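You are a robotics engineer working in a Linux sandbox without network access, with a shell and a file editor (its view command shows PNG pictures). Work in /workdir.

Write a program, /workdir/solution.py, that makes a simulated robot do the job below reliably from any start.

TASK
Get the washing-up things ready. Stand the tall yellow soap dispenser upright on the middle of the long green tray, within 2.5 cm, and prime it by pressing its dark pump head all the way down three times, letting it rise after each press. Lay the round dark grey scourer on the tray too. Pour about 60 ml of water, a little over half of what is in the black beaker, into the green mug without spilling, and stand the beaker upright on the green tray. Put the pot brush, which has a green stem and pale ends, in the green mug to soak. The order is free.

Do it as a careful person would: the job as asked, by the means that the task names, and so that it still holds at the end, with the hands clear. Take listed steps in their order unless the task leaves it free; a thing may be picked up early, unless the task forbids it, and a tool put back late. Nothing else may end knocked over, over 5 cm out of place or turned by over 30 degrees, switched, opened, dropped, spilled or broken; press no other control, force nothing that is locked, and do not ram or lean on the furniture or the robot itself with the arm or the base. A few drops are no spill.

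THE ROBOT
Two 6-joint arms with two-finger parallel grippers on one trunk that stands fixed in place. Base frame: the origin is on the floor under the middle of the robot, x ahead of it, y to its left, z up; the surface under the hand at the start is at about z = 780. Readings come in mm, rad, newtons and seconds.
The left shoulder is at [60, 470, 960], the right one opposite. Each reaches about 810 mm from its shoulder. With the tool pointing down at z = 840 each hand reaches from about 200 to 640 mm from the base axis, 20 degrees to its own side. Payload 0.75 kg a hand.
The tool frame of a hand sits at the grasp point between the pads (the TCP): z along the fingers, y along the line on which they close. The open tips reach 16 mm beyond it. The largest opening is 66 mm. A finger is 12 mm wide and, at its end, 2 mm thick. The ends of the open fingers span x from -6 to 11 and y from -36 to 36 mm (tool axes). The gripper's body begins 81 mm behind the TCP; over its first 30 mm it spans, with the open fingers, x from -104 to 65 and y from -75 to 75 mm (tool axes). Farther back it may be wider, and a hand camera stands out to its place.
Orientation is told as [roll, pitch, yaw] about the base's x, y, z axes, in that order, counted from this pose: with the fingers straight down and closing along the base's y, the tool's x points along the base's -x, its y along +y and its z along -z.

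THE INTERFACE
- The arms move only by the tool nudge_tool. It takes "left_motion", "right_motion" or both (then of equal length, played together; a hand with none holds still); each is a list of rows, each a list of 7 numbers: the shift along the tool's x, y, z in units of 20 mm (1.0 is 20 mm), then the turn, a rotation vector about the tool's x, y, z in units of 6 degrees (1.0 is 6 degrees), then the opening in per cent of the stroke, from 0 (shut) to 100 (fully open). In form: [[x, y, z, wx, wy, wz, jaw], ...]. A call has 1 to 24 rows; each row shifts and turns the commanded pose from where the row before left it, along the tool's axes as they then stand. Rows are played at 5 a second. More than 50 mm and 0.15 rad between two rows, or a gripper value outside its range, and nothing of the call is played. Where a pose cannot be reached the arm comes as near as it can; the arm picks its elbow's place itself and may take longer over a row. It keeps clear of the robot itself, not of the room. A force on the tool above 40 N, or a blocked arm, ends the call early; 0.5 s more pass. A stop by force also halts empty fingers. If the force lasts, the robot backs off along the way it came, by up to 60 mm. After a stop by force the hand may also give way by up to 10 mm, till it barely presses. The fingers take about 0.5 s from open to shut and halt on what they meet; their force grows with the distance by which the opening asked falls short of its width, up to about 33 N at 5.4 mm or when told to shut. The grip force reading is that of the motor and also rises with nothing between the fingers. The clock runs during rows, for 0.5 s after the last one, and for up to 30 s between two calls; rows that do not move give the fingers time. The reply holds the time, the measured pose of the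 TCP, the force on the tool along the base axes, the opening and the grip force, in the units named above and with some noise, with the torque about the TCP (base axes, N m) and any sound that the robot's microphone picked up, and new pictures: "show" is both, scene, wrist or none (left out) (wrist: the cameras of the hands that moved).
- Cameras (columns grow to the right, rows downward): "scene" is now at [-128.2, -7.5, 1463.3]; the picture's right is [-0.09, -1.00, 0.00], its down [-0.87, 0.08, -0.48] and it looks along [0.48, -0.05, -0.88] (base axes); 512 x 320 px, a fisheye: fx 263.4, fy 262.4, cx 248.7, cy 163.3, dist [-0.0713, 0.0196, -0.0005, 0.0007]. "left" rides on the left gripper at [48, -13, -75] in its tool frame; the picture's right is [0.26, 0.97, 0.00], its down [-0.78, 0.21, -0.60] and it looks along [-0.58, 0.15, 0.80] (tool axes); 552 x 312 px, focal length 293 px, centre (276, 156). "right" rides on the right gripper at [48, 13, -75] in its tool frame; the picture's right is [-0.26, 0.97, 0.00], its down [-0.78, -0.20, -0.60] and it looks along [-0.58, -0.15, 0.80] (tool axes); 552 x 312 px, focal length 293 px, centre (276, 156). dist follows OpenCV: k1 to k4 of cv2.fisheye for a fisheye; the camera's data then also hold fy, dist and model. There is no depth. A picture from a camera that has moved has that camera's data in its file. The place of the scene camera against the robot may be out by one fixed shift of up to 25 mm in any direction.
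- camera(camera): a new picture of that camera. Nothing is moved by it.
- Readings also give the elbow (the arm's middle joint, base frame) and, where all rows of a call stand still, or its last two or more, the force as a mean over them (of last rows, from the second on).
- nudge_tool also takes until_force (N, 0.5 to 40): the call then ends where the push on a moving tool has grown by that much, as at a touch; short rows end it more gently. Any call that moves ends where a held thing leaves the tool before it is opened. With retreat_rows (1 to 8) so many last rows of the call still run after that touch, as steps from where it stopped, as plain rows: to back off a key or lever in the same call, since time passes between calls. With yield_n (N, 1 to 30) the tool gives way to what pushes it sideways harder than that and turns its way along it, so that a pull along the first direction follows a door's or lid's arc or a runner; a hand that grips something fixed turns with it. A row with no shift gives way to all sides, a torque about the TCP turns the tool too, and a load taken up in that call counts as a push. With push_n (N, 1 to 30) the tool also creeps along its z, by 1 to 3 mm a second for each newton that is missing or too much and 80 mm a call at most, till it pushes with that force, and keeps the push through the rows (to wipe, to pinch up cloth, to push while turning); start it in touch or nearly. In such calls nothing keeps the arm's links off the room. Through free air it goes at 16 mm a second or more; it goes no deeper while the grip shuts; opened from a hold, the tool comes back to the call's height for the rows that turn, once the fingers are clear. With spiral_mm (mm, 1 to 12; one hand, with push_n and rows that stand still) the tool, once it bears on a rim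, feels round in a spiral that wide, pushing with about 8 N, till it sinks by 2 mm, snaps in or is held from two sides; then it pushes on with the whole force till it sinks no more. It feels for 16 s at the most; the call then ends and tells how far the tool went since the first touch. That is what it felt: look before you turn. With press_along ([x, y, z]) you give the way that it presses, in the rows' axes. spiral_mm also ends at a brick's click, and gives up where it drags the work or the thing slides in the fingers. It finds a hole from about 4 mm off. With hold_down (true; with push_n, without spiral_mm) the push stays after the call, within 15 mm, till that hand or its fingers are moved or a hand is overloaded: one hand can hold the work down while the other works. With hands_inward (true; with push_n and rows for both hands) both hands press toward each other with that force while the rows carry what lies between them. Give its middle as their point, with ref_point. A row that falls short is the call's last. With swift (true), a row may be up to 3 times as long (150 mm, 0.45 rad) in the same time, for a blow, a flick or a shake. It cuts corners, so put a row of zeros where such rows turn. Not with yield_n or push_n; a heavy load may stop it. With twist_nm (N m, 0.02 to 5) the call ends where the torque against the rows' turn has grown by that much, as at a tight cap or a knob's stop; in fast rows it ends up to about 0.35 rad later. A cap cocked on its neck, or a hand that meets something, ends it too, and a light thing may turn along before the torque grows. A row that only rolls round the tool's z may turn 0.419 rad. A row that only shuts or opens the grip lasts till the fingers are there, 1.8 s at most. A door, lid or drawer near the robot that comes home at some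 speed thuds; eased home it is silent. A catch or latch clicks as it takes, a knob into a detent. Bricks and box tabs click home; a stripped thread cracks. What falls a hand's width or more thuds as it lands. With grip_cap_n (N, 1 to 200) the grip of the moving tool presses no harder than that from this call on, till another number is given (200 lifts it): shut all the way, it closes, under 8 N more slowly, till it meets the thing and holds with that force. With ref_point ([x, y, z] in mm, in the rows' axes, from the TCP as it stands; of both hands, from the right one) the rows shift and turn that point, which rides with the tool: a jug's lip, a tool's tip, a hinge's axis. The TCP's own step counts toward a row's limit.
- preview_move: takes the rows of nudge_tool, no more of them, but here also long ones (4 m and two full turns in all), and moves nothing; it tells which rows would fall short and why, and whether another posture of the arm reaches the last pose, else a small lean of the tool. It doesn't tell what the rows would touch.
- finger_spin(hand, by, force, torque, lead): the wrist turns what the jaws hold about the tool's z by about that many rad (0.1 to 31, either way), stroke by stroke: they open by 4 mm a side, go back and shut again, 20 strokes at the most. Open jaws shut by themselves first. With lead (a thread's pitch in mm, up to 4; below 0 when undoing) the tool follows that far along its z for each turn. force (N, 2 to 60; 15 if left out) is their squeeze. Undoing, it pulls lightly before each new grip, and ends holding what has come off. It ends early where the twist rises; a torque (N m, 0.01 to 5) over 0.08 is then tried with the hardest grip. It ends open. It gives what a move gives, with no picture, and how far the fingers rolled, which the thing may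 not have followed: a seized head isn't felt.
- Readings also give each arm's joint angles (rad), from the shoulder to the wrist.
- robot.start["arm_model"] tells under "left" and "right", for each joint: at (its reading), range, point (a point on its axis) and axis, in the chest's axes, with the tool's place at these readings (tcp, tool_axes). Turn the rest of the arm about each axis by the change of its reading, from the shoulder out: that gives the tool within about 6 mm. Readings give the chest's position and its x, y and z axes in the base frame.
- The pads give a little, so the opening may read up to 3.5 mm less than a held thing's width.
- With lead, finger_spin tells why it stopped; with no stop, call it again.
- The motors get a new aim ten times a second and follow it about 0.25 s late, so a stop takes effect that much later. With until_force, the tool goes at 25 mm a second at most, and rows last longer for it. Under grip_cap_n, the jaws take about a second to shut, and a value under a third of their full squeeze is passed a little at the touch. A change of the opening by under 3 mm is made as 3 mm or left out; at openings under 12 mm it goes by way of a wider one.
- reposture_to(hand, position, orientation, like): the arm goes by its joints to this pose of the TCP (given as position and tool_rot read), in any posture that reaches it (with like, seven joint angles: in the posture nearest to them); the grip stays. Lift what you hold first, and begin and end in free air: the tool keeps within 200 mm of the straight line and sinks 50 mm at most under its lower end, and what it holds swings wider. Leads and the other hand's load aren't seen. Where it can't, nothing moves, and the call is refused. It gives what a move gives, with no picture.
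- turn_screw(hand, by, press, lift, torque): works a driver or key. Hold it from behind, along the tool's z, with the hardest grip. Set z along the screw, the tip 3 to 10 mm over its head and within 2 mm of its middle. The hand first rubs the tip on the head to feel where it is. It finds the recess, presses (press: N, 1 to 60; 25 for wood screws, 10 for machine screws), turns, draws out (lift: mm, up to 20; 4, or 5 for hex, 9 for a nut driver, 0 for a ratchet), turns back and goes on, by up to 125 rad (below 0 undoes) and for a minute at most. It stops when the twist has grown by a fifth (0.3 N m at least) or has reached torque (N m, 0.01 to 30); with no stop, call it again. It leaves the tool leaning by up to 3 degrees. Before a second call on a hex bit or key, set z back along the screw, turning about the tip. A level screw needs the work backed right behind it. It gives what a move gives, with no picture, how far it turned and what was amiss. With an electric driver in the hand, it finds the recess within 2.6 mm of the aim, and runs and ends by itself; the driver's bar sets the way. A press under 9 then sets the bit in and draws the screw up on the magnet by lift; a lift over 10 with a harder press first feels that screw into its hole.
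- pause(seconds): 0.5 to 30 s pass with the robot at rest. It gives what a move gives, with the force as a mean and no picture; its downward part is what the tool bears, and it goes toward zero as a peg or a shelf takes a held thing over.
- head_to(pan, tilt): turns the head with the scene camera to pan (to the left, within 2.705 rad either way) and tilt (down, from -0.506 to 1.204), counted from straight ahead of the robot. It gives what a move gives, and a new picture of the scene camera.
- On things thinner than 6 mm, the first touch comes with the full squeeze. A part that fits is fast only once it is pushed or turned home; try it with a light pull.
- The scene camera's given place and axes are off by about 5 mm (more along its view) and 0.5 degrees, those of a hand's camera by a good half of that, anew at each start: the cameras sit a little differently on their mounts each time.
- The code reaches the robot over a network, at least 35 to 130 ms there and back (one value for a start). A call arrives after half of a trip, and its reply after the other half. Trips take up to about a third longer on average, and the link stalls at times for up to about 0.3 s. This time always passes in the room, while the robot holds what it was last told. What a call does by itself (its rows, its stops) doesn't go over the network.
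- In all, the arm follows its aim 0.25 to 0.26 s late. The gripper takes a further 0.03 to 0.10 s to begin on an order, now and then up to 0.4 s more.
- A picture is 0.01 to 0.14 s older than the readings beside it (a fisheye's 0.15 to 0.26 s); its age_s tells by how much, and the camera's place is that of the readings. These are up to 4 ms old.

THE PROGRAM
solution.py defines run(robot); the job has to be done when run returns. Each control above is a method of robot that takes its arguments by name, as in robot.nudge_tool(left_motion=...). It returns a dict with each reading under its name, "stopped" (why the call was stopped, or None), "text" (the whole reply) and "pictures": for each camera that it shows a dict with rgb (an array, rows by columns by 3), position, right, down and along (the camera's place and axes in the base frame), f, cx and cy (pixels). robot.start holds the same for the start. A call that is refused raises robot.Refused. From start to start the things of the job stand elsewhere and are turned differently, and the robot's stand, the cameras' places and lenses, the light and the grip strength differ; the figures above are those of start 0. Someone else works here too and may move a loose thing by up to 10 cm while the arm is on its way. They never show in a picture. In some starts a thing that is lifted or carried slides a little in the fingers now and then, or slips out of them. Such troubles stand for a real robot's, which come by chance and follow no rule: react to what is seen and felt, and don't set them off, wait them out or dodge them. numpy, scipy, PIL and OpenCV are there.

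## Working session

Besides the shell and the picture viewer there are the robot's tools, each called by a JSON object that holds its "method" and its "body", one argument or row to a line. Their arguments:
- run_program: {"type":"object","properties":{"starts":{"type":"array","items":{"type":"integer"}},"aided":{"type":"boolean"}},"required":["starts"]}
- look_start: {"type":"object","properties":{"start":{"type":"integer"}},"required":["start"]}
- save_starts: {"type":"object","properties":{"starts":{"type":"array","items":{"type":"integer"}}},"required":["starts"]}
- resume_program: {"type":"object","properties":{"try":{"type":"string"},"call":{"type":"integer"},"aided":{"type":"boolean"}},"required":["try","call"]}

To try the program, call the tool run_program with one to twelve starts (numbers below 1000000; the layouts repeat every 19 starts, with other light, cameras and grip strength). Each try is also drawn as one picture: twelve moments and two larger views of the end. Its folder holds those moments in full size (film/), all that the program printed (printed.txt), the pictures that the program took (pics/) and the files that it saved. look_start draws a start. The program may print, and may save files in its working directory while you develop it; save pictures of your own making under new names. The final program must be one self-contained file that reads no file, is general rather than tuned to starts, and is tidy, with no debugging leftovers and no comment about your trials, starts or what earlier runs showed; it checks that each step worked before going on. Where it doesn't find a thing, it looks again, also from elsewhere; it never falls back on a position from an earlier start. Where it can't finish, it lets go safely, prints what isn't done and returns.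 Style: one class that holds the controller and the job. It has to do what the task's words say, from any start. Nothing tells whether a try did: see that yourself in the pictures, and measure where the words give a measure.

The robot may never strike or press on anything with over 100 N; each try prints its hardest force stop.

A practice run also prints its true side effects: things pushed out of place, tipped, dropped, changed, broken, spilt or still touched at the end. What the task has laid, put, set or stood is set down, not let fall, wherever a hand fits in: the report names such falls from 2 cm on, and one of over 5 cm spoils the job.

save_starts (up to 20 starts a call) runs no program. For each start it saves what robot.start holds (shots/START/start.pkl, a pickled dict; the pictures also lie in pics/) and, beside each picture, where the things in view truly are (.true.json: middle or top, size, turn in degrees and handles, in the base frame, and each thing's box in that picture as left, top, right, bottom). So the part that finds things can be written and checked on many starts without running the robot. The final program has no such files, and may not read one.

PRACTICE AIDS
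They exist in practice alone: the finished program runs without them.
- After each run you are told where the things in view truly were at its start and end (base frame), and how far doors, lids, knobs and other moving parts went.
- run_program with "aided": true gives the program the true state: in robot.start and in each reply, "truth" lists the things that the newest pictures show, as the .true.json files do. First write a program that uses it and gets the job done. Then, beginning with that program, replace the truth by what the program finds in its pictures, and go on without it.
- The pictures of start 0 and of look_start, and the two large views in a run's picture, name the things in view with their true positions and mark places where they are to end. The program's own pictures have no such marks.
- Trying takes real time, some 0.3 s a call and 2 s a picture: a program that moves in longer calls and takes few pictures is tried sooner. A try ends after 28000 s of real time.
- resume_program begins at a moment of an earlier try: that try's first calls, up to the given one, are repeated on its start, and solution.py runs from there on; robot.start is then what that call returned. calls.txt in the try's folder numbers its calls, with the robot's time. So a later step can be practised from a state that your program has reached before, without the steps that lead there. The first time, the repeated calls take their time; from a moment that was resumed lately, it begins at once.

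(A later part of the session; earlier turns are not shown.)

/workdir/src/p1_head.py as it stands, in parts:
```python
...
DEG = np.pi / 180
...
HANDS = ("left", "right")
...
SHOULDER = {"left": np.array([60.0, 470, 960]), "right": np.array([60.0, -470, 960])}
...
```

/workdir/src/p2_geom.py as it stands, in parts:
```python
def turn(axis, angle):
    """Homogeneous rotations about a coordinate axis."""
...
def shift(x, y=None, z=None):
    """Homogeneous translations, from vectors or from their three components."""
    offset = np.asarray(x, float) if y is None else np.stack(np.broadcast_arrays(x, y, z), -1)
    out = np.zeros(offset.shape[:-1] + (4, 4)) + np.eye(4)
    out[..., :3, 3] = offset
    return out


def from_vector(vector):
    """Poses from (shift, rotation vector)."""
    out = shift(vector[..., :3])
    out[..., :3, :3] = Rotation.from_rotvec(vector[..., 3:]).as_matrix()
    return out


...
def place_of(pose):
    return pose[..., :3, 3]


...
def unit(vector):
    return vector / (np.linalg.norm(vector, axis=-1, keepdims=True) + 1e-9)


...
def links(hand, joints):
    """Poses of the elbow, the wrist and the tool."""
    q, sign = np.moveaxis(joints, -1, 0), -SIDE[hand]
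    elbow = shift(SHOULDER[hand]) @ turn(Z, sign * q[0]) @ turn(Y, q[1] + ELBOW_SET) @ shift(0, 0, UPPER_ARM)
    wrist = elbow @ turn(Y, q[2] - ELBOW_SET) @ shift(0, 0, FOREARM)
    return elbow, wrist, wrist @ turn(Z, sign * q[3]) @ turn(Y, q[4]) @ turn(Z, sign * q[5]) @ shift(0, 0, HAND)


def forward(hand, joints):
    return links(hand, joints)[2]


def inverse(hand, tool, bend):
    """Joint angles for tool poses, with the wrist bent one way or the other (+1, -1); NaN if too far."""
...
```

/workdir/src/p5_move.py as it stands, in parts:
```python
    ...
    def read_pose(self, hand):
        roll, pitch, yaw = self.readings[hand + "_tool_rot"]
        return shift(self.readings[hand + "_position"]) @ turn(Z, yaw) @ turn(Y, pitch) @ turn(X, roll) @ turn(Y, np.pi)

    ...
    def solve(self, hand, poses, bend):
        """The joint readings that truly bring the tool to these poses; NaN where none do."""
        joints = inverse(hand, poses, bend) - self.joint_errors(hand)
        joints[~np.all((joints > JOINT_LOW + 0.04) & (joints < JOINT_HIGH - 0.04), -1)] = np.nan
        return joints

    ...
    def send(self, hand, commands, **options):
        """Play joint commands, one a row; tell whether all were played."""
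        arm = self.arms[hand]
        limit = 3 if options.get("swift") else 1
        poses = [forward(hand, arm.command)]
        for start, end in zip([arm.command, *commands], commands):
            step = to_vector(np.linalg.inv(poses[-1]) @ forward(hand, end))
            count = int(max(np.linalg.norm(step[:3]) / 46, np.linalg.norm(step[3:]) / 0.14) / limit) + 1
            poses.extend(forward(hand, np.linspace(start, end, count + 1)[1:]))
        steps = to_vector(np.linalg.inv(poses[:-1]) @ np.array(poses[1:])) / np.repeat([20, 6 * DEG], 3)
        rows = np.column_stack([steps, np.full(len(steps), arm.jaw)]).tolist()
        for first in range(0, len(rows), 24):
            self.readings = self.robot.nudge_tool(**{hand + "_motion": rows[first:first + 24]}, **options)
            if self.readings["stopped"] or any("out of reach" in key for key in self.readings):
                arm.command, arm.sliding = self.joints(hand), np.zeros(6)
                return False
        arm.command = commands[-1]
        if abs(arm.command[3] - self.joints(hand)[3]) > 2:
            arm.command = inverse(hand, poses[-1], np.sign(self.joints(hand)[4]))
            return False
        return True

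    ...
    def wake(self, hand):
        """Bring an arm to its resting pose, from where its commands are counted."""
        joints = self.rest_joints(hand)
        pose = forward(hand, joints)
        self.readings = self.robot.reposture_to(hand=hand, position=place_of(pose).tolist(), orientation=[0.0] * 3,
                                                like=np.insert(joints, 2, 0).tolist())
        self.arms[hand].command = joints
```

View /workdir/runs/018_start6/film.png

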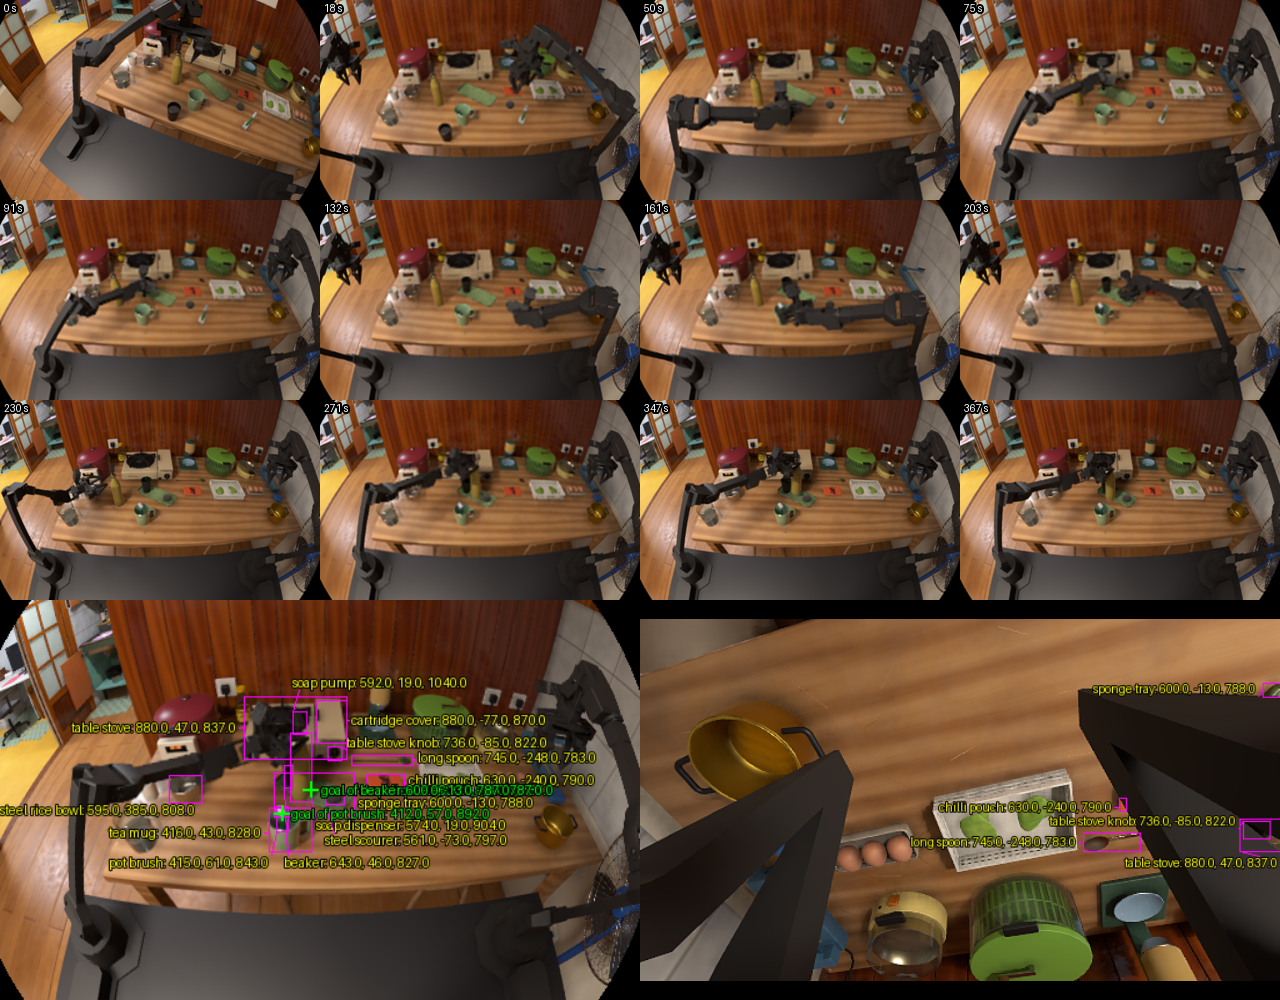

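```bash
cd /workdir && cat > dev/calls.py <<'E'
import pickle,sys,numpy as np
np.set_printoptions(precision=1,suppress=True,linewidth=200)
calls,pics=pickle.load(open(f'runs/{sys.argv[1]}/log.pkl','rb'))
for i in range(int(sys.argv[2]),int(sys.argv[3])+1):
    k,kw,r=calls[i-1]
    if k!='nudge_tool': print(i,k); continue
    h='left' if 'left_motion' in kw else 'right'; m=np.array(kw[h+'_motion'])
    print(i,h[0],len(m),'sum',(m[:,:3].sum(0)*20),'p',np.array(r[h+'_position']),'F',np.array(r[h+'_force']),'T',r[h+'_torque'],'w',r[h+'_width'],'q',(np.delete(r[h+'_joint angles'],2)*57.3).round(1),'STOP' if r['stopped'] else '')
E
python dev/calls.py 018_start6 136 152; grep -n "" runs/018_start6/log.txt | sed -n '136,150p' | cut -c1-120 | grep glide
```

```text
136 l 6 sum [-4.4  8.9 35.6] p [501.6 213.5 989.3] F [-12.4   5.7   3.1] T [-0.23, -0.18, -0.32] w 65.8 q [ 14.8  18.4 121.1 -51.9 -59.5  28. ] 
137 l 7 sum [ 1.1  0.7 31.1] p [520.1 187.8 986.7] F [-12.7   5.8   2.7] T [-0.18, -0.18, -0.3] w 65.8 q [ 17.9  22.  115.4 -49.7 -56.5  28.2] 
138 l 3 sum [ 0.  0. -0.] p [520.6 187.4 985. ] F [-12.2   4.2   1. ] T [-0.32, -0.1, -0.12] w 22.4 q [ 17.9  22.3 115.3 -49.6 -56.6  28.3] 
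139 l 7 sum [-66.2   1.3  -2.7] p [ 518.6  187.2 1023.2] F [ -0.6   0.6 -15.8] T [-0.35, -0.2, -0.15] w 22.4 q [ 18.   16.7 114.3 -53.7 -52.1  35.1] 
140 l 20 sum [  5.6 -63.5 218.2] p [ 582.5  -31.5 1022.4] F [-18.6  15.9  -0.2] T [0.18, 0.14, 0.38] w 21.7 q [ 38.7  43.7  66.2 -50.1 -24.9  43.3] 
141 camera
142 l 2 sum [-44.   -1.3  -4.6] p [ 582.8  -32.6 1024.7] F [  1.3  -0.9 -13.8] T [0.07, 0.12, 0.19] w 21.7 q [ 38.8  43.8  65.6 -51.  -24.4  43.9] 
143 l 2 sum [-4.6 -1.6 -1.4] p [ 582.5  -32.9 1027.5] F [ 12.5 -11.4 -14. ] T [0.37, 0.1, 0.29] w 21.7 q [ 38.8  43.7  65.5 -50.3 -24.7  43.3] 
144 l 2 sum [ 0.3 -1.4 -1.8] p [ 581.6  -33.2 1026.2] F [ 3.6 -3.2  0.5] T [0.07, -0.06, -0.07] w 21.7 q [ 38.9  43.7  65.9 -49.9 -25.   42.6] STOP
145 l 3 sum [-76.8   3.   -9.6] p [ 582.1  -32.7 1026.2] F [ 1.7 -1.2 -1.6] T [-0.36, -0.03, -0.22] w 21.7 q [ 38.9  43.7  65.9 -49.5 -24.8  42.4] STOP
146 l 18 sum [ -17.2   45.8 -169.1] p [ 579.8  -33.7 1021.3] F [-2.8  0.5 -0.2] T [0.11, -0.03, 0.08] w 21.7 q [ 39.2  43.7  66.6 -48.3 -24.7  41.2] STOP
147 l 15 sum [ -52.2   46.5 -173. ] p [ 577.8  -30.1 1008.6] F [-14.3  15.2  -1.6] T [-0.19, -0.2, -0.31] w 21.7 q [ 39.   43.6  68.4 -47.5 -25.2  40.4] STOP
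148 l 19 sum [ -30.6   49.9 -164.5] p [ 575.8  -29.8 1002.1] F [-17.2  15.1  -2.3] T [-0.31, -0.12, -0.21] w 21.7 q [ 39.1  43.6  69.3 -47.3 -25.3  40.3] STOP
149 l 18 sum [ -38.3   64.  -152.8] p [575.  -27.4 994.8] F [-15.6  12.9  -1.6] T [0.03, -0.09, -0.07] w 21.7 q [ 39.1  43.6  70.4 -46.  -25.3  38.8] STOP
150 l 22 sum [ -42.4   60.3 -152.5] p [575.6 -25.6 993.3] F [ 0.7  0.2 -0.3] T [0.03, -0.06, -0.07] w 21.7 q [ 38.9  43.6  70.5 -47.2 -25.2  40.3] STOP
151 l 16 sum [-242.    33.1  -76.8] p [ 574.7  -29.5 1002.7] F [ 5.  -2.6 -1. ] T [-0.15, -0.17, -0.32] w 21.7 q [ 38.5  43.5  68.3 -55.5 -25.4  49.5] STOP
152 l 14 sum [ -65.    43.5 -170.8] p [570.  -26.5 991.4] F [-15.6  13.8  -1.1] T [-0.3, -0.05, -0.26] w 21.7 q [ 38.5  43.3  70.5 -54.2 -26.2  48.3] STOP
136:145  glide l 1 at [ 599.  -15. 1026.] miss [ 0.3 -0.2 -6.9] q [ 39.  44.  66. -50. -25.  42.] w 21.7
141:146  glide l 3 at [ 596.  -17. 1021.] miss [  44.7 -163.9   -8. ] q [ 39.  44.  67. -48. -25.  41.] w 21.7
143:147  glide l 2 at [ 594.  -13. 1008.] miss [  42.6 -160.4  -20.8] q [ 39.  44.  68. -47. -25.  40.] w 21.7
145:148  glide l 2 at [ 592.  -13. 1002.] miss [  40.6 -160.1  -27.4] q [ 39.  44.  69. -47. -25.  40.] w 21.7
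149:149  glide l 2 at [591. -10. 994.] miss [  39.1 -158.1  -34.9] q [ 39.  44.  70. -46. -25.  39.] w 21.7
```

```bash
cd /workdir && cat > dev/fric.py <<'E'
import pickle,sys,glob,numpy as np,itertools
exec(open('src/p1_head.py').read()+open('src/p2_geom.py').read())
np.set_printoptions(precision=2,suppress=True,linewidth=200)
def jac(h,q):
    T=forward(h,q); M=forward(h,q+1e-5*np.eye(6))
    v=(place_of(M)-place_of(T))/1e-5/1000; w=Rotation.from_matrix(M[:,:3,:3]@T[:3,:3].T).as_rotvec()/1e-5
    return np.hstack([v,w])  # rows: joints
D=[]
for f in sorted(glob.glob('runs/01[78]_*/log.pkl')):
    calls,_=pickle.load(open(f,'rb')); last={}
    for i,(k,kw,r) in enumerate(calls):
        if k=='nudge_tool':
            h='left' if 'left_motion' in kw else 'right'; q=np.delete(r[h+'_joint angles'],2)
            if h in last:
                tau=jac(h,q)@np.r_[r[h+'_force'],r[h+'_torque']]
                D.append((f,i+1,h,q,q-last[h],tau,r[h+'_width'],bool(r['stopped']),np.linalg.norm(r[h+'_force']),len(kw[h+'_motion'])))
        for h in HANDS:
            if h+'_joint angles' in r: last[h]=np.delete(r[h+'_joint angles'],2)
pickle.dump(D,open('dev/fric.pkl','wb'))
if __name__=='__main__':
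  for run in sorted(set(d[0] for d in D)):
    for h in HANDS:
        S=[d for d in D if d[0]==run and d[2]==h and d[6]>60 and not d[7]]
        tau=np.array([d[5] for d in S]); dq=np.array([d[4] for d in S])
        print(run[5:15],h[0],len(S),'med',np.array([np.median((tau[:,j]*np.sign(dq[:,j]))[np.abs(dq[:,j])>.03]) for j in range(6)]),'p90',np.percentile(np.abs(tau),90,axis=0),'maxF',max(d[8] for d in S).round())
  S=[d for d in D if d[6]>60 and not d[7]]
  reach=np.array([np.linalg.norm((place_of(forward(d[2],d[3]))-SHOULDER[d[2]])[:2]) for d in S]); tau=np.array([d[5] for d in S]); dq=np.array([d[4] for d in S])
  for lo in range(200,800,100):
      m=(reach>lo)&(reach<lo+100)
      print(lo,m.sum(),'pos',np.array([np.median(tau[m&(dq[:,j]>.03),j]) for j in range(6)]),'neg',np.array([np.median(tau[m&(dq[:,j]<-.03),j]) for j in range(6)]))
E
python dev/fric.py 2>/dev/null
```

```text
017_start0 l 29 med [-0.07 -1.04 -4.04 -0.06 -2.65 -0.02] p90 [2.2  3.81 6.15 0.96 4.36 0.09] maxF 32.0
017_start0 r 20 med [-0.25 -0.12 -4.15 -0.19 -1.71 -0.01] p90 [0.54 2.28 5.58 0.51 4.   0.06] maxF 27.0
018_start1 l 26 med [-0.12 -1.24 -3.96 -0.15 -2.15 -0.03] p90 [1.94 4.25 6.01 1.24 4.85 0.06] maxF 25.0
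018_start1 r 30 med [-0.19  0.2  -3.98 -0.15 -2.46 -0.03] p90 [1.55 2.96 6.24 0.87 4.18 0.08] maxF 29.0
018_start2 l 27 med [-0.13 -0.78 -2.59 -0.26 -2.1  -0.03] p90 [1.21 3.32 5.1  0.47 3.99 0.08] maxF 32.0
018_start2 r 35 med [-0.3   0.15 -5.21  0.03 -2.51 -0.02] p90 [0.89 3.31 6.34 0.41 4.52 0.12] maxF 39.0
018_start3 l 51 med [-0.25 -1.62 -3.08  0.06 -0.89 -0.  ] p90 [1.   4.15 6.65 0.81 5.22 0.08] maxF 32.0
018_start3 r 116 med [-0.07 -0.78 -3.37 -0.15 -2.03 -0.02] p90 [3.43 8.33 5.74 1.07 3.67 0.13] maxF 39.0
018_start4 l 168 med [-0.18 -1.86 -2.56  0.36 -0.93  0.02] p90 [1.53 3.6  5.09 0.73 3.99 0.1 ] maxF 32.0
018_start4 r 34 med [-0.18  0.46 -4.01  0.18 -2.65 -0.04] p90 [0.39 2.7  6.07 0.45 4.75 0.08] maxF 29.0
018_start5 l 30 med [ 0.05 -1.25 -2.64 -0.22 -1.78 -0.03] p90 [0.97 3.14 5.73 0.4  4.7  0.08] maxF 31.0
018_start5 r 28 med [-0.3   0.05 -4.36 -0.24 -2.51 -0.  ] p90 [0.57 2.5  6.41 0.31 4.23 0.08] maxF 32.0
018_start6 l 30 med [-0.11 -1.12 -2.72 -0.07 -1.53  0.01] p90 [1.59 3.92 6.21 1.03 4.69 0.1 ] maxF 34.0
018_start6 r 25 med [-0.43 -0.01 -4.26 -0.02 -2.51 -0.01] p90 [1.07 2.19 5.44 0.87 3.82 0.09] maxF 28.0
200 116 pos [-0.21 -1.42 -3.8   0.14 -2.08 -0.04] neg [ 0.23  0.12  1.71  0.15 -0.17  0.06]
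300 56 pos [-0.12 -0.43 -2.72  0.09 -0.45 -0.02] neg [ 0.33 -0.16  5.43 -0.69  0.23 -0.02]
400 175 pos [-0.04 -1.06 -3.35  0.22 -0.94  0.02] neg [ 0.19 -0.06  5.33  0.34  1.01 -0.  ]
500 193 pos [-0.15 -0.18 -2.31 -0.77 -2.05 -0.01] neg [-0.23  3.19  5.7  -0.3   2.73 -0.01]
600 106 pos [ 1.02 -1.23 -1.03  0.34 -1.73  0.08] neg [-0.99  3.58  3.14 -0.12  1.64 -0.05]
700 3 pos [nan nan nan nan nan nan] neg [nan nan nan nan nan nan]
```

```bash
cd /workdir && cat > dev/fric2.py <<'E'
import pickle,sys,glob,numpy as np,itertools
exec(open('src/p1_head.py').read()+open('src/p2_geom.py').read())
np.set_printoptions(precision=2,suppress=True,linewidth=200)
def jac(h,q):
    T=forward(h,q); M=forward(h,q+1e-5*np.eye(6))
    v=(place_of(M)-place_of(T))/1e-5/1000; w=Rotation.from_matrix(M[:,:3,:3]@T[:3,:3].T).as_rotvec()/1e-5
    return np.hstack([v,w])
def readpose(r,h):
    roll,pitch,yaw=r[h+'_tool_rot']; return shift(r[h+'_position'])@turn(Z,yaw)@turn(Y,pitch)@turn(X,roll)@turn(Y,np.pi)
def load(pat):
  D=[]
  for f in sorted(glob.glob(pat)):
    calls,_=pickle.load(open(f,'rb')); cmd={}; last={}
    for i,(k,kw,r) in enumerate(calls):
        if k=='reposture_to': cmd[kw['hand']]=shift(kw['position'])@turn(Y,np.pi)
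        if k=='nudge_tool':
            h='left' if 'left_motion' in kw else 'right'; q=np.delete(r[h+'_joint angles'],2)
            for row in kw[h+'_motion']: cmd[h]=cmd[h]@from_vector(np.array(row[:6])*np.repeat([20,6*DEG],3))
            bad=r['stopped'] or any('out of reach' in a for a in r)
            if bad: cmd[h]=readpose(r,h)
            c=inverse(h,cmd[h],np.sign(q[4]))
            D.append(SimpleNamespace(run=f[5:-8],n=i+1,h=h,q=q,e=(c-q+np.pi)%(2*np.pi)-np.pi,F=np.array(r[h+'_force']),T=np.array(r[h+'_torque']),w=r[h+'_width'],bad=bool(bad),J=jac(h,q),dq=q-last.get(h,q)))
            last[h]=q
  return D
if __name__=='__main__':
  D=[d for d in load('runs/01[78]_*/log.pkl') if not d.bad and d.w>60 and abs(d.q[4])>.3 and np.abs(d.e).max()<.09]
  print(len(D))
  for name,M in dict(ls=lambda J:np.linalg.pinv(J[:,:3]),first3=lambda J:np.hstack([np.linalg.inv(J[:3,:3]),np.zeros((3,3))]),full=lambda J:np.linalg.inv(J)[:3],
        **{f'dls{l}':(lambda J,l=l:np.linalg.solve(J[:,:3].T@J[:,:3]+l*l*np.eye(3),J[:,:3].T)) for l in(.02,.05,.1)},
        **{f'full{l}':(lambda J,l=l:np.linalg.solve(J.T@J+l*l*np.eye(6),J.T)[:3]) for l in(.02,.05,.1)}).items():
    A=[];b=[]
    for d in D:
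        m=M(d.J); reach=np.linalg.norm((place_of(forward(d.h,d.q))-SHOULDER[d.h])[:2])/500
        A.append(np.hstack([m*d.e/DEG,m[:,1:3],m[:,1:3]*reach])); b.append(d.F)
    A=np.vstack(A); b=np.concatenate(b); x=np.linalg.lstsq(A,b,rcond=None)[0]
    print(name,x,'rms',np.std(A@x-b).round(2),'of',np.std(b).round(2))
E
python dev/fric2.py
```

```text
635
ls [-1.96 -2.41 -5.46 -2.46 -5.57  0.   -1.34 -3.92 -0.28  3.35] rms 5.29 of 9.25
first3 [-0.74 -1.92 -2.51  0.   -0.    0.   -1.21 -2.72  0.03  2.89] rms 6.0 of 9.25
full [-1.07 -1.92 -1.53  0.21  2.62  0.06  1.67  0.18 -3.86 -0.65] rms 5.49 of 9.25
dls0.02 [-1.97 -2.42 -5.5  -2.47 -5.61 -0.   -1.34 -3.95 -0.29  3.37] rms 5.29 of 9.25
dls0.05 [-2.01 -2.5  -5.73 -2.49 -5.83  0.   -1.36 -4.1  -0.35  3.48] rms 5.27 of 9.25
dls0.1 [-2.15 -2.75 -6.5  -2.57 -6.59  0.   -1.42 -4.6  -0.55  3.85] rms 5.25 of 9.25
full0.02 [-1.09 -1.97 -1.64  0.22  2.59  0.09  1.64  0.11 -3.86 -0.58] rms 5.45 of 9.25
full0.05 [-1.21 -2.16 -2.18  0.24  2.39  0.2   1.5  -0.27 -3.81 -0.19] rms 5.37 of 9.25
full0.1 [-1.54 -2.58 -3.61  0.23  1.73  0.34  1.15 -1.43 -3.59  0.98] rms 5.42 of 9.25
```

```bash
cd /workdir && cat > dev/fric3.py <<'E'
exec(open('dev/fric2.py').read().split("def load")[0])
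def load(pat):
  D=[]
  for f in sorted(glob.glob(pat)):
    calls,_=pickle.load(open(f,'rb')); cmd={}; last={}
    for i,(k,kw,r) in enumerate(calls):
        if k=='reposture_to': cmd[kw['hand']]=shift(kw['position'])@turn(Y,np.pi); last[kw['hand']]=np.delete(r[kw['hand']+'_joint angles'],2)
        if k=='nudge_tool':
            h='left' if 'left_motion' in kw else 'right'; q=np.delete(r[h+'_joint angles'],2); P=[]
            for row in kw[h+'_motion']: cmd[h]=cmd[h]@from_vector(np.array(row[:6])*np.repeat([20,6*DEG],3)); P.append(cmd[h])
            bad=r['stopped'] or any('out of reach' in a for a in r)
            if bad: cmd[h]=readpose(r,h)
            C=inverse(h,np.array(P),np.sign(q[4]))
            D.append(SimpleNamespace(run=f[5:-8],n=i+1,h=h,q=q,C=C,F=np.array(r[h+'_force']),T=np.array(r[h+'_torque']),w=r[h+'_width'],bad=bool(bad),stop=r['stopped'],J=jac(h,q),dq=q-last[h]))
            last[h]=q
  return D
def grav(h,q):
    e,w,t=links(h,q); pts=np.array([place_of(e),place_of(w),place_of(t@shift(0,0,-110))]); return pts
if __name__=='__main__':
  A=load('runs/01[78]_*/log.pkl'); pickle.dump(A,open('dev/fric.pkl','wb'))
  # clean samples: long monotone moves in every joint
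  D=[]
  for d in A:
    if d.bad or d.w<60 or len(d.C)<6: continue
    st=np.diff(d.C[-4:],axis=0)
    if np.all(np.abs(st.sum(0))[[0,1,2,4]]>.004) and np.all(np.abs(np.sign(st).sum(0))[[0,1,2,4]]==3): d.s=np.sign(st.sum(0)); D.append(d)
  print(len(D))
  for name,M in dict(ls=lambda J:np.linalg.pinv(J[:,:3]),first3=lambda J:np.hstack([np.linalg.inv(J[:3,:3]),np.zeros((3,3))]),full=lambda J:np.linalg.inv(J)[:3],
        **{f'full{l}':(lambda J,l=l:np.linalg.solve(J.T@J+l*l*np.eye(6),J.T)[:3]) for l in(.05,.1)}).items():
    Am=[];b=[]
    for d in D:
        m=M(d.J); reach=np.linalg.norm((place_of(forward(d.h,d.q))-SHOULDER[d.h])[:2])/500
        Am.append(np.hstack([m*d.s,(m*d.s)[:,1:3]*reach,m[:,1:3],m[:,1:3]*reach])); b.append(d.F)
    Am=np.vstack(Am); b=np.concatenate(b); x=np.linalg.lstsq(Am,b,rcond=None)[0]
    print(name,x,'rms',np.std(Am@x-b).round(2),'of',np.std(b).round(2))
  for d in sorted(D,key=lambda d:-np.linalg.norm(d.F))[:14]: print(d.run,d.n,d.h[0],(d.q/DEG).round(),d.s,d.F,d.T)
  for d in A:
    if d.stop and d.run!='018_start6': print('STOP',d.run,d.n,d.h[0],(d.q/DEG).round(),np.sign(d.C[-1]-d.q),d.F,d.T,d.stop[:20],len(d.C))
E
python dev/fric3.py
```

```text
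396
ls [ 0.13 -1.13 -4.57  0.22 -1.54  0.   -1.01  0.68 -1.72 -1.88  3.05  2.84] rms 4.3 of 9.79
first3 [-0.09 -0.97 -2.58  0.    0.   -0.   -1.27  0.03 -2.27 -2.03  3.64  2.94] rms 3.79 of 9.79
full [-0.28 -0.71 -2.27  0.07 -0.38 -0.05 -2.07  0.77  0.26  0.34  0.43 -0.34] rms 2.66 of 9.79
full0.05 [-0.31 -0.86 -2.2  -0.16 -0.29 -0.02 -2.14  0.2   0.1   0.16  0.69  0.09] rms 2.32 of 9.79
full0.1 [-0.39 -1.42 -2.32 -0.55  0.02 -0.02 -2.03 -0.82 -0.4  -0.2   1.4   0.92] rms 2.68 of 9.79
018_start6 193 l [ 35.  34.  38.  -2. 105. -16.] [-1.  1. -1.  1.  1. -1.] [-25.   17.4 -14.9] [-0.13 -0.34  0.08]
018_start3 156 r [  19.   43.   97.   85.   49. -131.] [ 1.  1. -1.  1. -1.  1.] [-15.9 -19.1  22. ] [-0.2   0.06  0.1 ]
018_start3 355 l [47. 30. 41. -1. 93.  8.] [ 1.  1. -1. -1. -1.  1.] [-19.4  21.  -15.2] [-0.14 -0.05 -0.03]
018_start4 396 l [ 64.  44.  37.  -1.  99. -22.] [ 1.  1. -1.  1.  1. -1.] [-13.1  28.3  -8.5] [-0.29 -0.25  0.05]
018_start5 12 r [44. 34. 44. -5. 99.  4.] [ 1.  1. -1.  1. -1.  1.] [-20.2 -21.7 -12.1] [-0.07 -0.01 -0.04]
017_start0 81 l [ 36.  32.  43.   3. 100.   6.] [ 1.  1. -1. -1. -1.  1.] [-23.3  17.9 -12.4] [-0.11 -0.01 -0.06]
018_start3 346 l [47. 30. 41. -1. 94.  7.] [ 1.  1. -1. -1. -1.  1.] [-18.7  20.2 -13. ] [0.06 0.15 0.  ]
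018_start3 252 r [44. 37. 42. -1. 90.  4.] [ 1.  1. -1. -1. -1.  1.] [-20.4 -19.6 -10. ] [ 0.22 -0.21  0.02]
018_start3 337 l [47. 30. 43. -0. 94.  6.] [ 1.  1. -1. -1. -1.  1.] [-17.9  20.4 -12.6] [ 0.2   0.27 -0.08]
018_start3 366 l [48. 29. 38. -3. 95.  9.] [ 1.  1. -1. -1. -1.  1.] [-17.   20.3 -13.3] [0.23 0.28 0.03]
018_start6 128 l [48. 30. 42. -4. 96.  3.] [ 1.  1. -1. -1. -1.  1.] [-17.2  19.9 -13.4] [0.2  0.23 0.03]
018_start1 128 r [43. 35. 43.  0. 94.  4.] [ 1.  1. -1. -1. -1.  1.] [-19.4 -18.6 -11. ] [-0.19  0.31  0.04]
018_start3 203 r [44. 38. 44. -1. 88.  3.] [ 1.  1. -1. -1. -1.  1.] [-19.7 -19.1  -8.5] [ 0.   -0.16 -0.04]
018_start4 599 r [51. 40. 48.  2. 89.  3.] [ 1.  1. -1. -1. -1.  1.] [-17.3 -22.1  -5.3] [-0.15  0.06  0.05]
STOP 018_start2 26 r [ 20.  24. 114.  21.  25. -45.] [ 1.  1. -1.  1. -1. -1.] [-2.1 -0.6  4.2] [-0.38 -0.36 -0.16] stopped in row 2 (ri 2
STOP 018_start3 159 r [  19.   43.   97.   87.   49. -132.] [ 1.  1.  1. -1. -1.  1.] [-1.5 -1.4  1.2] [-0.17 -0.14 -0.33] stopped in row 5 (ri 5
STOP 018_start3 198 r [  23.   44.   90. -115.  -59.   59.] [ 1.  1.  1. -1.  1. -1.] [2.8 1.4 1.3] [-0.03  0.11  0.25] stopped in row 1 (ri 3
STOP 018_start3 220 r [  27.   45.   89. -116.  -60.   60.] [ 1.  1.  1. -1.  1. -1.] [-3.1 -0.9  0.3] [ 0.01 -0.16 -0.22] stopped in row 1 (ri 3
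STOP 018_start3 241 r [  35.   46.   85. -116.  -60.   63.] [ 1.  1.  1.  1.  1. -1.] [ 2.3  0.5 -0.6] [0.   0.16 0.23] stopped in row 1 (ri 3
STOP 018_start3 265 r [ 27.  36. 100. -68.  30. 104.] [ 1.  1.  1.  1. -1.  1.] [1.3 1.9 0.7] [-0.17  0.03 -0.3 ] stopped in row 1 (ri 3
```

```bash
cd /workdir && cat > dev/fric4.py <<'E'
exec(open('dev/fric2.py').read().split("def load")[0])
from scipy.optimize import least_squares
A=pickle.load(open('dev/fric.pkl','rb'))
def mass(d): return .33 if 20<d.w<24 else .15 if 52<d.w<55 and d.h=='left' else 0
D=[]
for d in A:
    e,w,t=links(d.h,d.q); u=unit((place_of(w)-SHOULDER[d.h])*[1,1,0]); d.r=np.array([(place_of(x)-SHOULDER[d.h])@u for x in(e,w,t)])/1000
    if d.bad or d.w<5 or len(d.C)<6: continue
    st=np.diff(d.C[-4:],axis=0)
    if np.all(np.abs(st.sum(0))[[0,1,2,4]]>.004) and np.all(np.abs(np.sign(st).sum(0))[[0,1,2,4]]==3): d.s=np.sign(st.sum(0)); D.append(d)
def model(p,d,s):
    re,rw,rt=d.r; m=mass(d)*p[12]
    f=np.array([p[0],p[1]+abs(p[6]*re+p[7]*(rw-re)+p[8]*(rt-rw)+m*rt),p[2]+p[9]*abs(p[7]*(rw-re)+p[8]*(rt-rw)+m*(rt-re)),p[3],p[4]+p[13]*abs(rt-rw),p[5]])
    J=d.J*np.repeat([1,p[11]],3)
    return -(s*f)@(np.linalg.solve(J.T@J+p[10]**2*np.eye(6),J.T)[:3]).T-[0,0,9.81*mass(d)]
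p0=np.array([.3,.8,2,.2,.3,.02,4,3,1,.3,.05,1,1,0])
r=least_squares(lambda p:np.concatenate([model(p,d,d.s)-d.F for d in D]),p0,loss='soft_l1',f_scale=2); p=r.x
print(len(D),p,'rms',np.std(r.fun))
for run in sorted(set(d.run for d in D)):
    for h in HANDS:
        S=[d for d in D if d.run==run and d.h==h]; a=np.concatenate([model(p,d,d.s) for d in S]); b=np.concatenate([d.F for d in S]); print(run,h[0],(a@b/(a@a)).round(2),np.std(a-b).round(1),end=' | ')
print()
SG=np.array(list(itertools.product((-1,1),repeat=6)))
for d in A: d.worst=np.linalg.norm(model(p,d,SG),axis=1).max()
print(np.percentile([d.worst for d in A],[10,50,75,90,97,100]))
for d in A:
    if d.stop and (d.run!='018_start6' or d.n in(144,150,170,210)): print('STOP',d.run,d.n,(d.q/DEG).round(),'worst',d.worst.round(),SG[np.linalg.norm(model(p,d,SG),axis=1).argmax()])
for d in sorted([d for d in A if d.run!='018_start6'],key=lambda d:-d.worst)[:60:3]: print(d.run,d.n,(d.q/DEG).round(),d.w,'worst',d.worst.round(),np.linalg.norm(d.F).round(),d.stop and 'STOP')
E
python dev/fric4.py
```

```text
462 [ 0.3   0.47  1.7   0.06  0.31  0.02  2.42  5.94  4.13  0.21  0.05  0.84  0.99 -0.08] rms 2.5546095963752244
017_start0 l 1.07 1.7 | 017_start0 r 1.0 1.3 | 018_start1 l 1.09 1.7 | 018_start1 r 0.99 1.7 | 018_start2 l 0.93 1.9 | 018_start2 r 1.09 2.0 | 018_start3 l 1.05 1.4 | 018_start3 r 0.98 2.5 | 018_start4 l 0.97 2.1 | 018_start4 r 0.98 1.6 | 018_start5 l 0.92 3.7 | 018_start5 r 1.08 1.5 | 018_start6 l 0.86 4.9 | 018_start6 r 0.81 4.6 | 
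[15.41 20.67 25.28 29.03 30.93 34.11]
STOP 018_start2 26 [ 20.  24. 114.  21.  25. -45.] worst 14.0 [-1  1 -1 -1  1  1]
STOP 018_start3 159 [  19.   43.   97.   87.   49. -132.] worst 16.0 [-1  1 -1 -1  1  1]
STOP 018_start3 198 [  23.   44.   90. -115.  -59.   59.] worst 18.0 [ 1 -1  1  1  1 -1]
STOP 018_start3 220 [  27.   45.   89. -116.  -60.   60.] worst 17.0 [-1  1 -1 -1 -1  1]
STOP 018_start3 241 [  35.   46.   85. -116.  -60.   63.] worst 17.0 [-1  1 -1 -1 -1  1]
STOP 018_start3 265 [ 27.  36. 100. -68.  30. 104.] worst 16.0 [-1 -1  1 -1 -1  1]
STOP 018_start6 144 [ 39.  44.  66. -50. -25.  43.] worst 26.0 [-1 -1  1  1 -1 -1]
STOP 018_start6 150 [ 39.  44.  70. -47. -25.  40.] worst 25.0 [-1 -1  1  1 -1 -1]
STOP 018_start6 170 [ 36.  38.  76. -67. -32.  58.] worst 23.0 [-1 -1  1  1 -1 -1]
STOP 018_start6 210 [ 39.  42.  69. -57. -23.  50.] worst 25.0 [-1 -1  1  1 -1 -1]
018_start1 173 [36. 37. 41.  5. 52.  1.] 0.0 worst 34.0 32.0 None
018_start1 186 [36. 36. 45.  5. 48.  2.] 0.0 worst 33.0 35.0 None
018_start4 573 [ 59.  50.  41. -18.  74.  72.] 53.6 worst 33.0 37.0 None
018_start5 190 [ 48.  35.  45. -19.  52.  19.] 0.0 worst 32.0 29.0 None
018_start1 175 [36. 36. 48.  5. 45.  1.] 0.0 worst 32.0 37.0 None
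018_start1 202 [36. 36. 48.  5. 45.  2.] 0.0 worst 32.0 10.0 None
018_start4 142 [ 67.  54.  41. -52.  79.  78.] 53.6 worst 32.0 7.0 None
018_start1 176 [36. 36. 48.  4. 46.  2.] 0.0 worst 32.0 8.0 None
018_start1 200 [36. 36. 48.  5. 46.  2.] 0.0 worst 32.0 23.0 None
018_start2 214 [43. 35. 48. -0. 49.  0.] 0.0 worst 32.0 32.0 None
018_start3 366 [48. 29. 38. -3. 95.  9.] 66.0 worst 31.0 30.0 None
018_start4 103 [ 67.  54.  42. -51.  79.  79.] 53.3 worst 31.0 7.0 None
018_start4 487 [ 67.  54.  42. -52.  79.  80.] 53.6 worst 31.0 6.0 None
018_start2 190 [43. 34. 49.  0. 48. -1.] 0.0 worst 31.0 31.0 None
018_start3 328 [47. 31. 40. -1. 96.  7.] 66.0 worst 31.0 28.0 None
018_start3 355 [47. 30. 41. -1. 93.  8.] 66.0 worst 31.0 32.0 None
018_start5 215 [ 49.  35.  49. -20.  49.  20.] 0.0 worst 31.0 32.0 None
018_start3 310 [ 33.  36.  50.  21.  36. -23.] 0.0 worst 31.0 30.0 None
018_start5 95 [ 59.  43.  45.  18.  73. -74.] 56.4 worst 31.0 27.0 None
018_start4 322 [66. 42. 41. -1. 97. -4.] 65.9 worst 31.0 13.0 None
```

```bash
cd /workdir && sed -n '12,40p' runs/018_start2/log.txt | cut -c1-170; python dev/calls.py 018_start2 21 28;  python dev/calls.py 018_start6 153 172 | cut -c1-190 | awk 'NR%3==0'
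```

```text
 13 look right tra 0.91/0.7 mug!0.49/0.2  | 
 14  glide r 1 at [ 378. -307.  950.] miss [ 1.  -0.4  0.3] q [ 27.   3. 110.  -1.  65.   3.] w 66.1
 15 look right sco 0.95/1.0  | 
 15 PICK_UP scourer right cost 0.2 dip 70
 16  glide r 1 at [ 446. -311.  859.] miss [-0.6  0.2 -0.1] q [ 18.  14. 117.  18.  32. -43.] w 66.1
 17 look scene tra 0.97/1.0 dis 0.95/1.0 mug 0.82/1.0 bea 0.81/1.0 bru 0.81/1.0  | 
 18 look right tra 0.57/0.5 sco 0.73/1.0  | 
 19  glide r 3 at [ 457. -299.  830.] miss [1.1 1.3 2. ] q [ 20.  19. 115.  19.  29. -44.] w 66.1
 20  glide r 1 at [ 455. -298.  827.] miss [-0.4  1.5 -1.3] q [ 20.  20. 115.  19.  28. -44.] w 66.1
 21  glide r 1 at [ 455. -301.  826.] miss [-0.8 -1.1 -1.9] q [ 19.  20. 115.  20.  28. -44.] w 66.1
 22  glide r 1 at [ 455. -301.  829.] miss [-0.7 -1.4  0.4] q [ 19.  19. 115.  19.  28. -43.] w 66.1
 23  glide r 3 at [ 462. -292.  802.] miss [-0.7 -0.3  3.6] q [ 20.  24. 114.  22.  25. -45.] w 65.8
 24  glide r 1 at [ 464. -292.  802.] miss [ 0.6 -0.2  3.6] q [ 20.  24. 114.  21.  25. -45.] w 65.0
 25  glide r 1 at [ 464. -292.  802.] miss [ 0.9 -0.3  3.5] q [ 20.  24. 114.  21.  25. -45.] w 64.7
 26   STOP stopped in row 2 (right hand): the force on the tool passed its limit at 40 N (the readings are from after the stop); the commanded pose is now the measured on
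 26  glide r 1 at [ 464. -292.  802.] miss [ 0.5 -0.1  3.9] q [ 20.  24. 114.  21.  25. -45.] w 65.5
 26 SETBACK in pick_up the right hand is held up
 26 SETBACK in bring the right hand is held up
 27  glide r 2 at [ 288. -470. 1182.] miss [-2.4  0.4  1.8] q [ -0. -21.  88.   1. 111.  -1.] w 66.1
 27 TAKE_STOCK
 28 look scene tra 0.97/1.0 dis 0.95/1.0 mug 0.81/1.0 bea 0.80/1.0 bru 0.80/1.0 sco 0.98/1.0  | 
 28 BRING scourer right cost 0.2 dip 70
 29  glide r 1 at [ 428. -134. 1045.] miss [ 2.3  3.1 -2.2] q [43. 28. 53. -1. 95.  5.] w 66.1
 30 look right tra 0.92/0.8  | 
 31  glide r 1 at [ 377. -302.  947.] miss [-3.1  3.3 -0.8] q [ 29.   3. 109.  -0.  66.   3.] w 66.1
 32 look right tra 0.58/0.3 sco 0.97/1.0  | 
 32 PICK_UP scourer right cost 0.2 dip 70
 33  glide r 1 at [ 449. -311.  860.] miss [ 1.6 -1.2  1.5] q [ 18.  13. 116.  18.  33. -44.] w 66.1
 34 look scene tra 0.97/1.0 dis 0.96/1.0 mug 0.82/1.0 bea 0.81/1.0 bru 0.81/1.0 sco 0.77/0.3  | 
21 r 2 sum [-3.8 -3.2 -8.1] p [ 455.4 -298.1  823. ] F [ 7.   3.1 -4. ] T [0.08, -0.19, -0.11] w 66.1 q [ 19.2  19.6 115.3  19.7  28.5 -44. ] 
22 r 2 sum [-6.1  0.3 -7.1] p [ 455.5 -298.4  825.3] F [14.2  3.7 -6.2] T [0.02, 0.3, 0.05] w 66.1 q [ 19.3  19.2 115.4  18.9  28.5 -43.3] 
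23 r 7 sum [ 1.7  1.3 43.6] p [ 462.5 -289.4  798.4] F [-20.3  -9.9  14.2] T [-0.44, 0.2, -0.23] w 65.8 q [ 20.2  24.2 114.1  21.6  24.6 -45.5] 
24 r 2 sum [ 1.  -0.4  3. ] p [ 463.8 -289.3  798.4] F [-26.6 -12.6  19.5] T [-0.54, -0.22, -0.58] w 65.0 q [ 20.2  24.3 113.9  21.4  24.6 -44.6] 
25 r 2 sum [1.4 0.1 2.7] p [ 464.1 -289.4  798.3] F [-28.1 -12.1  24.4] T [-0.6, -0.4, -0.82] w 64.7 q [ 20.1  24.4 113.8  21.5  24.6 -44.8] 
26 r 2 sum [1.3 1.3 2.4] p [ 463.7 -289.2  798.7] F [-2.1 -0.6  4.2] T [-0.38, -0.36, -0.16] w 65.5 q [ 20.1  24.4 113.6  21.4  25.2 -44.8] STOP
27 r 17 sum [ 131.5  -83.7 -422.5] p [ 293.8 -467.7 1179. ] F [ 1.4  1.5 -8.9] T [0.01, -0.44, 0.04] w 66.1 q [ -0.1 -20.6  87.6   0.9 110.9  -1. ] 
28 camera
155 l 18 sum [  -5.4    9.4 -171. ] p [ 575.2  -27.8 1030.8] F [-15.2  11.3  -1.9] T [-0.18, 0.01, -0.28] w 21.7 q [ 36.5  43.1  63.8 -71.7 -29.8  66.5] STOP
158 l 15 sum [ -21.9   36.6 -162.8] p [ 569.8  -22.3 1006.4] F [-15.1  13.3  -3.1] T [-0.19, -0.06, -0.26] w 21.7 q [ 36.2  43.1  67.6 -69.4 -30.9  62.7] STOP
161 l 23 sum [ -31.6   35.6 -155. ] p [ 567.5  -19.1 1000.2] F [-8.   7.3 -0.3] T [-0.27, 0.12, -0.28] w 21.7 q [ 36.2  42.6  69.4 -68.1 -30.9  61.3] STOP
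164 l 15 sum [ -67.4   39.6 -157.3] p [ 563.7  -18.2 1000.1] F [-12.6  11.   -1.7] T [-0.23, 0.14, -0.27] w 21.7 q [ 36.3  41.6  70.1 -71.1 -30.1  64.3] STOP
167 l 17 sum [ -61.    35.9 -160. ] p [ 559.8  -14.5 1000.4] F [-13.3  10.6  -1.3] T [-0.19, -0.05, -0.27] w 21.7 q [ 36.2  40.6  71.8 -71.1 -30.6  63.6] STOP
170 l 16 sum [ -36.6   47.5 -143.5] p [ 549.6   -7.1 1001.7] F [-16.5  13.8   1. ] T [-0.15, 0.06, -0.28] w 21.7 q [ 36.2  38.1  76.4 -66.7 -31.6  58.4] STOP
```

```bash
cd /workdir && cat >> dev/fric4.py <<'E'
print('-----')
for d in D:
    if d.run=='018_start6' and np.linalg.norm(model(p,d,d.s)-d.F)>6: print(d.n,d.h,(d.q/DEG).round(),d.s,d.F,model(p,d,d.s))
d=[d for d in A if d.run=='018_start6' and d.n==143][0]
for s in itertools.product((-1,1),repeat=3): print(s,model(p,d,np.array([0,s[0],s[1],0,s[2],0])))
print(np.linalg.inv(d.J)[:3].round(1)); print(np.linalg.svd(d.J)[1])
E
python dev/fric4.py | sed -n '/-----/,$p'
```

```text
-----
5 left [ 13.   3.  65.  10. 110. -73.] [ 1.  1. -1.  1. -1. -1.] [-9.9  3.8 -7.5] [-15.38   4.55 -11.37]
12 left [41. 36. 41. -3. 89.  3.] [ 1.  1. -1. -1. -1.  1.] [1.  0.4 5.1] [-20.19  18.65  -8.25]
59 right [ 61.  32.  44.  -3. 102.   3.] [ 1.  1. -1. -1. -1.  1.] [3.  4.1 5.4] [-11.61 -22.56  -8.73]
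91 right [ 42.   8.  91. -47.  62.  54.] [-1. -1. -1.  1.  1. -1.] [ 4.4  3.9 -5.2] [-0.32  0.02 -7.55]
191 left [49. 30. 41. -4. 96.  4.] [ 1.  1. -1. -1. -1.  1.] [-0.3 -0.3  3.5] [-16.57  20.02 -11.49]
(-1, -1, -1) [-0.21  0.08 -9.5 ]
(-1, -1, 1) [ -0.42   1.35 -10.26]
(-1, 1, -1) [ 18.13 -16.71  -7.75]
(-1, 1, 1) [ 17.91 -15.44  -8.5 ]
(1, -1, -1) [-17.91  15.44   2.03]
(1, -1, 1) [-18.13  16.71   1.27]
(1, 1, -1) [ 0.42 -1.35  3.78]
(1, 1, 1) [ 0.21 -0.08  3.03]
[[-1.2  3.  -5.6 -6.3  0.8  6.5]
 [-1.5 -2.4  4.5  1.1 -2.4 -1.8]
 [-0.  -1.3 -1.  -3.9  1.5  4.3]]
[1.84 1.43 1.33 0.35 0.19 0.07]
```

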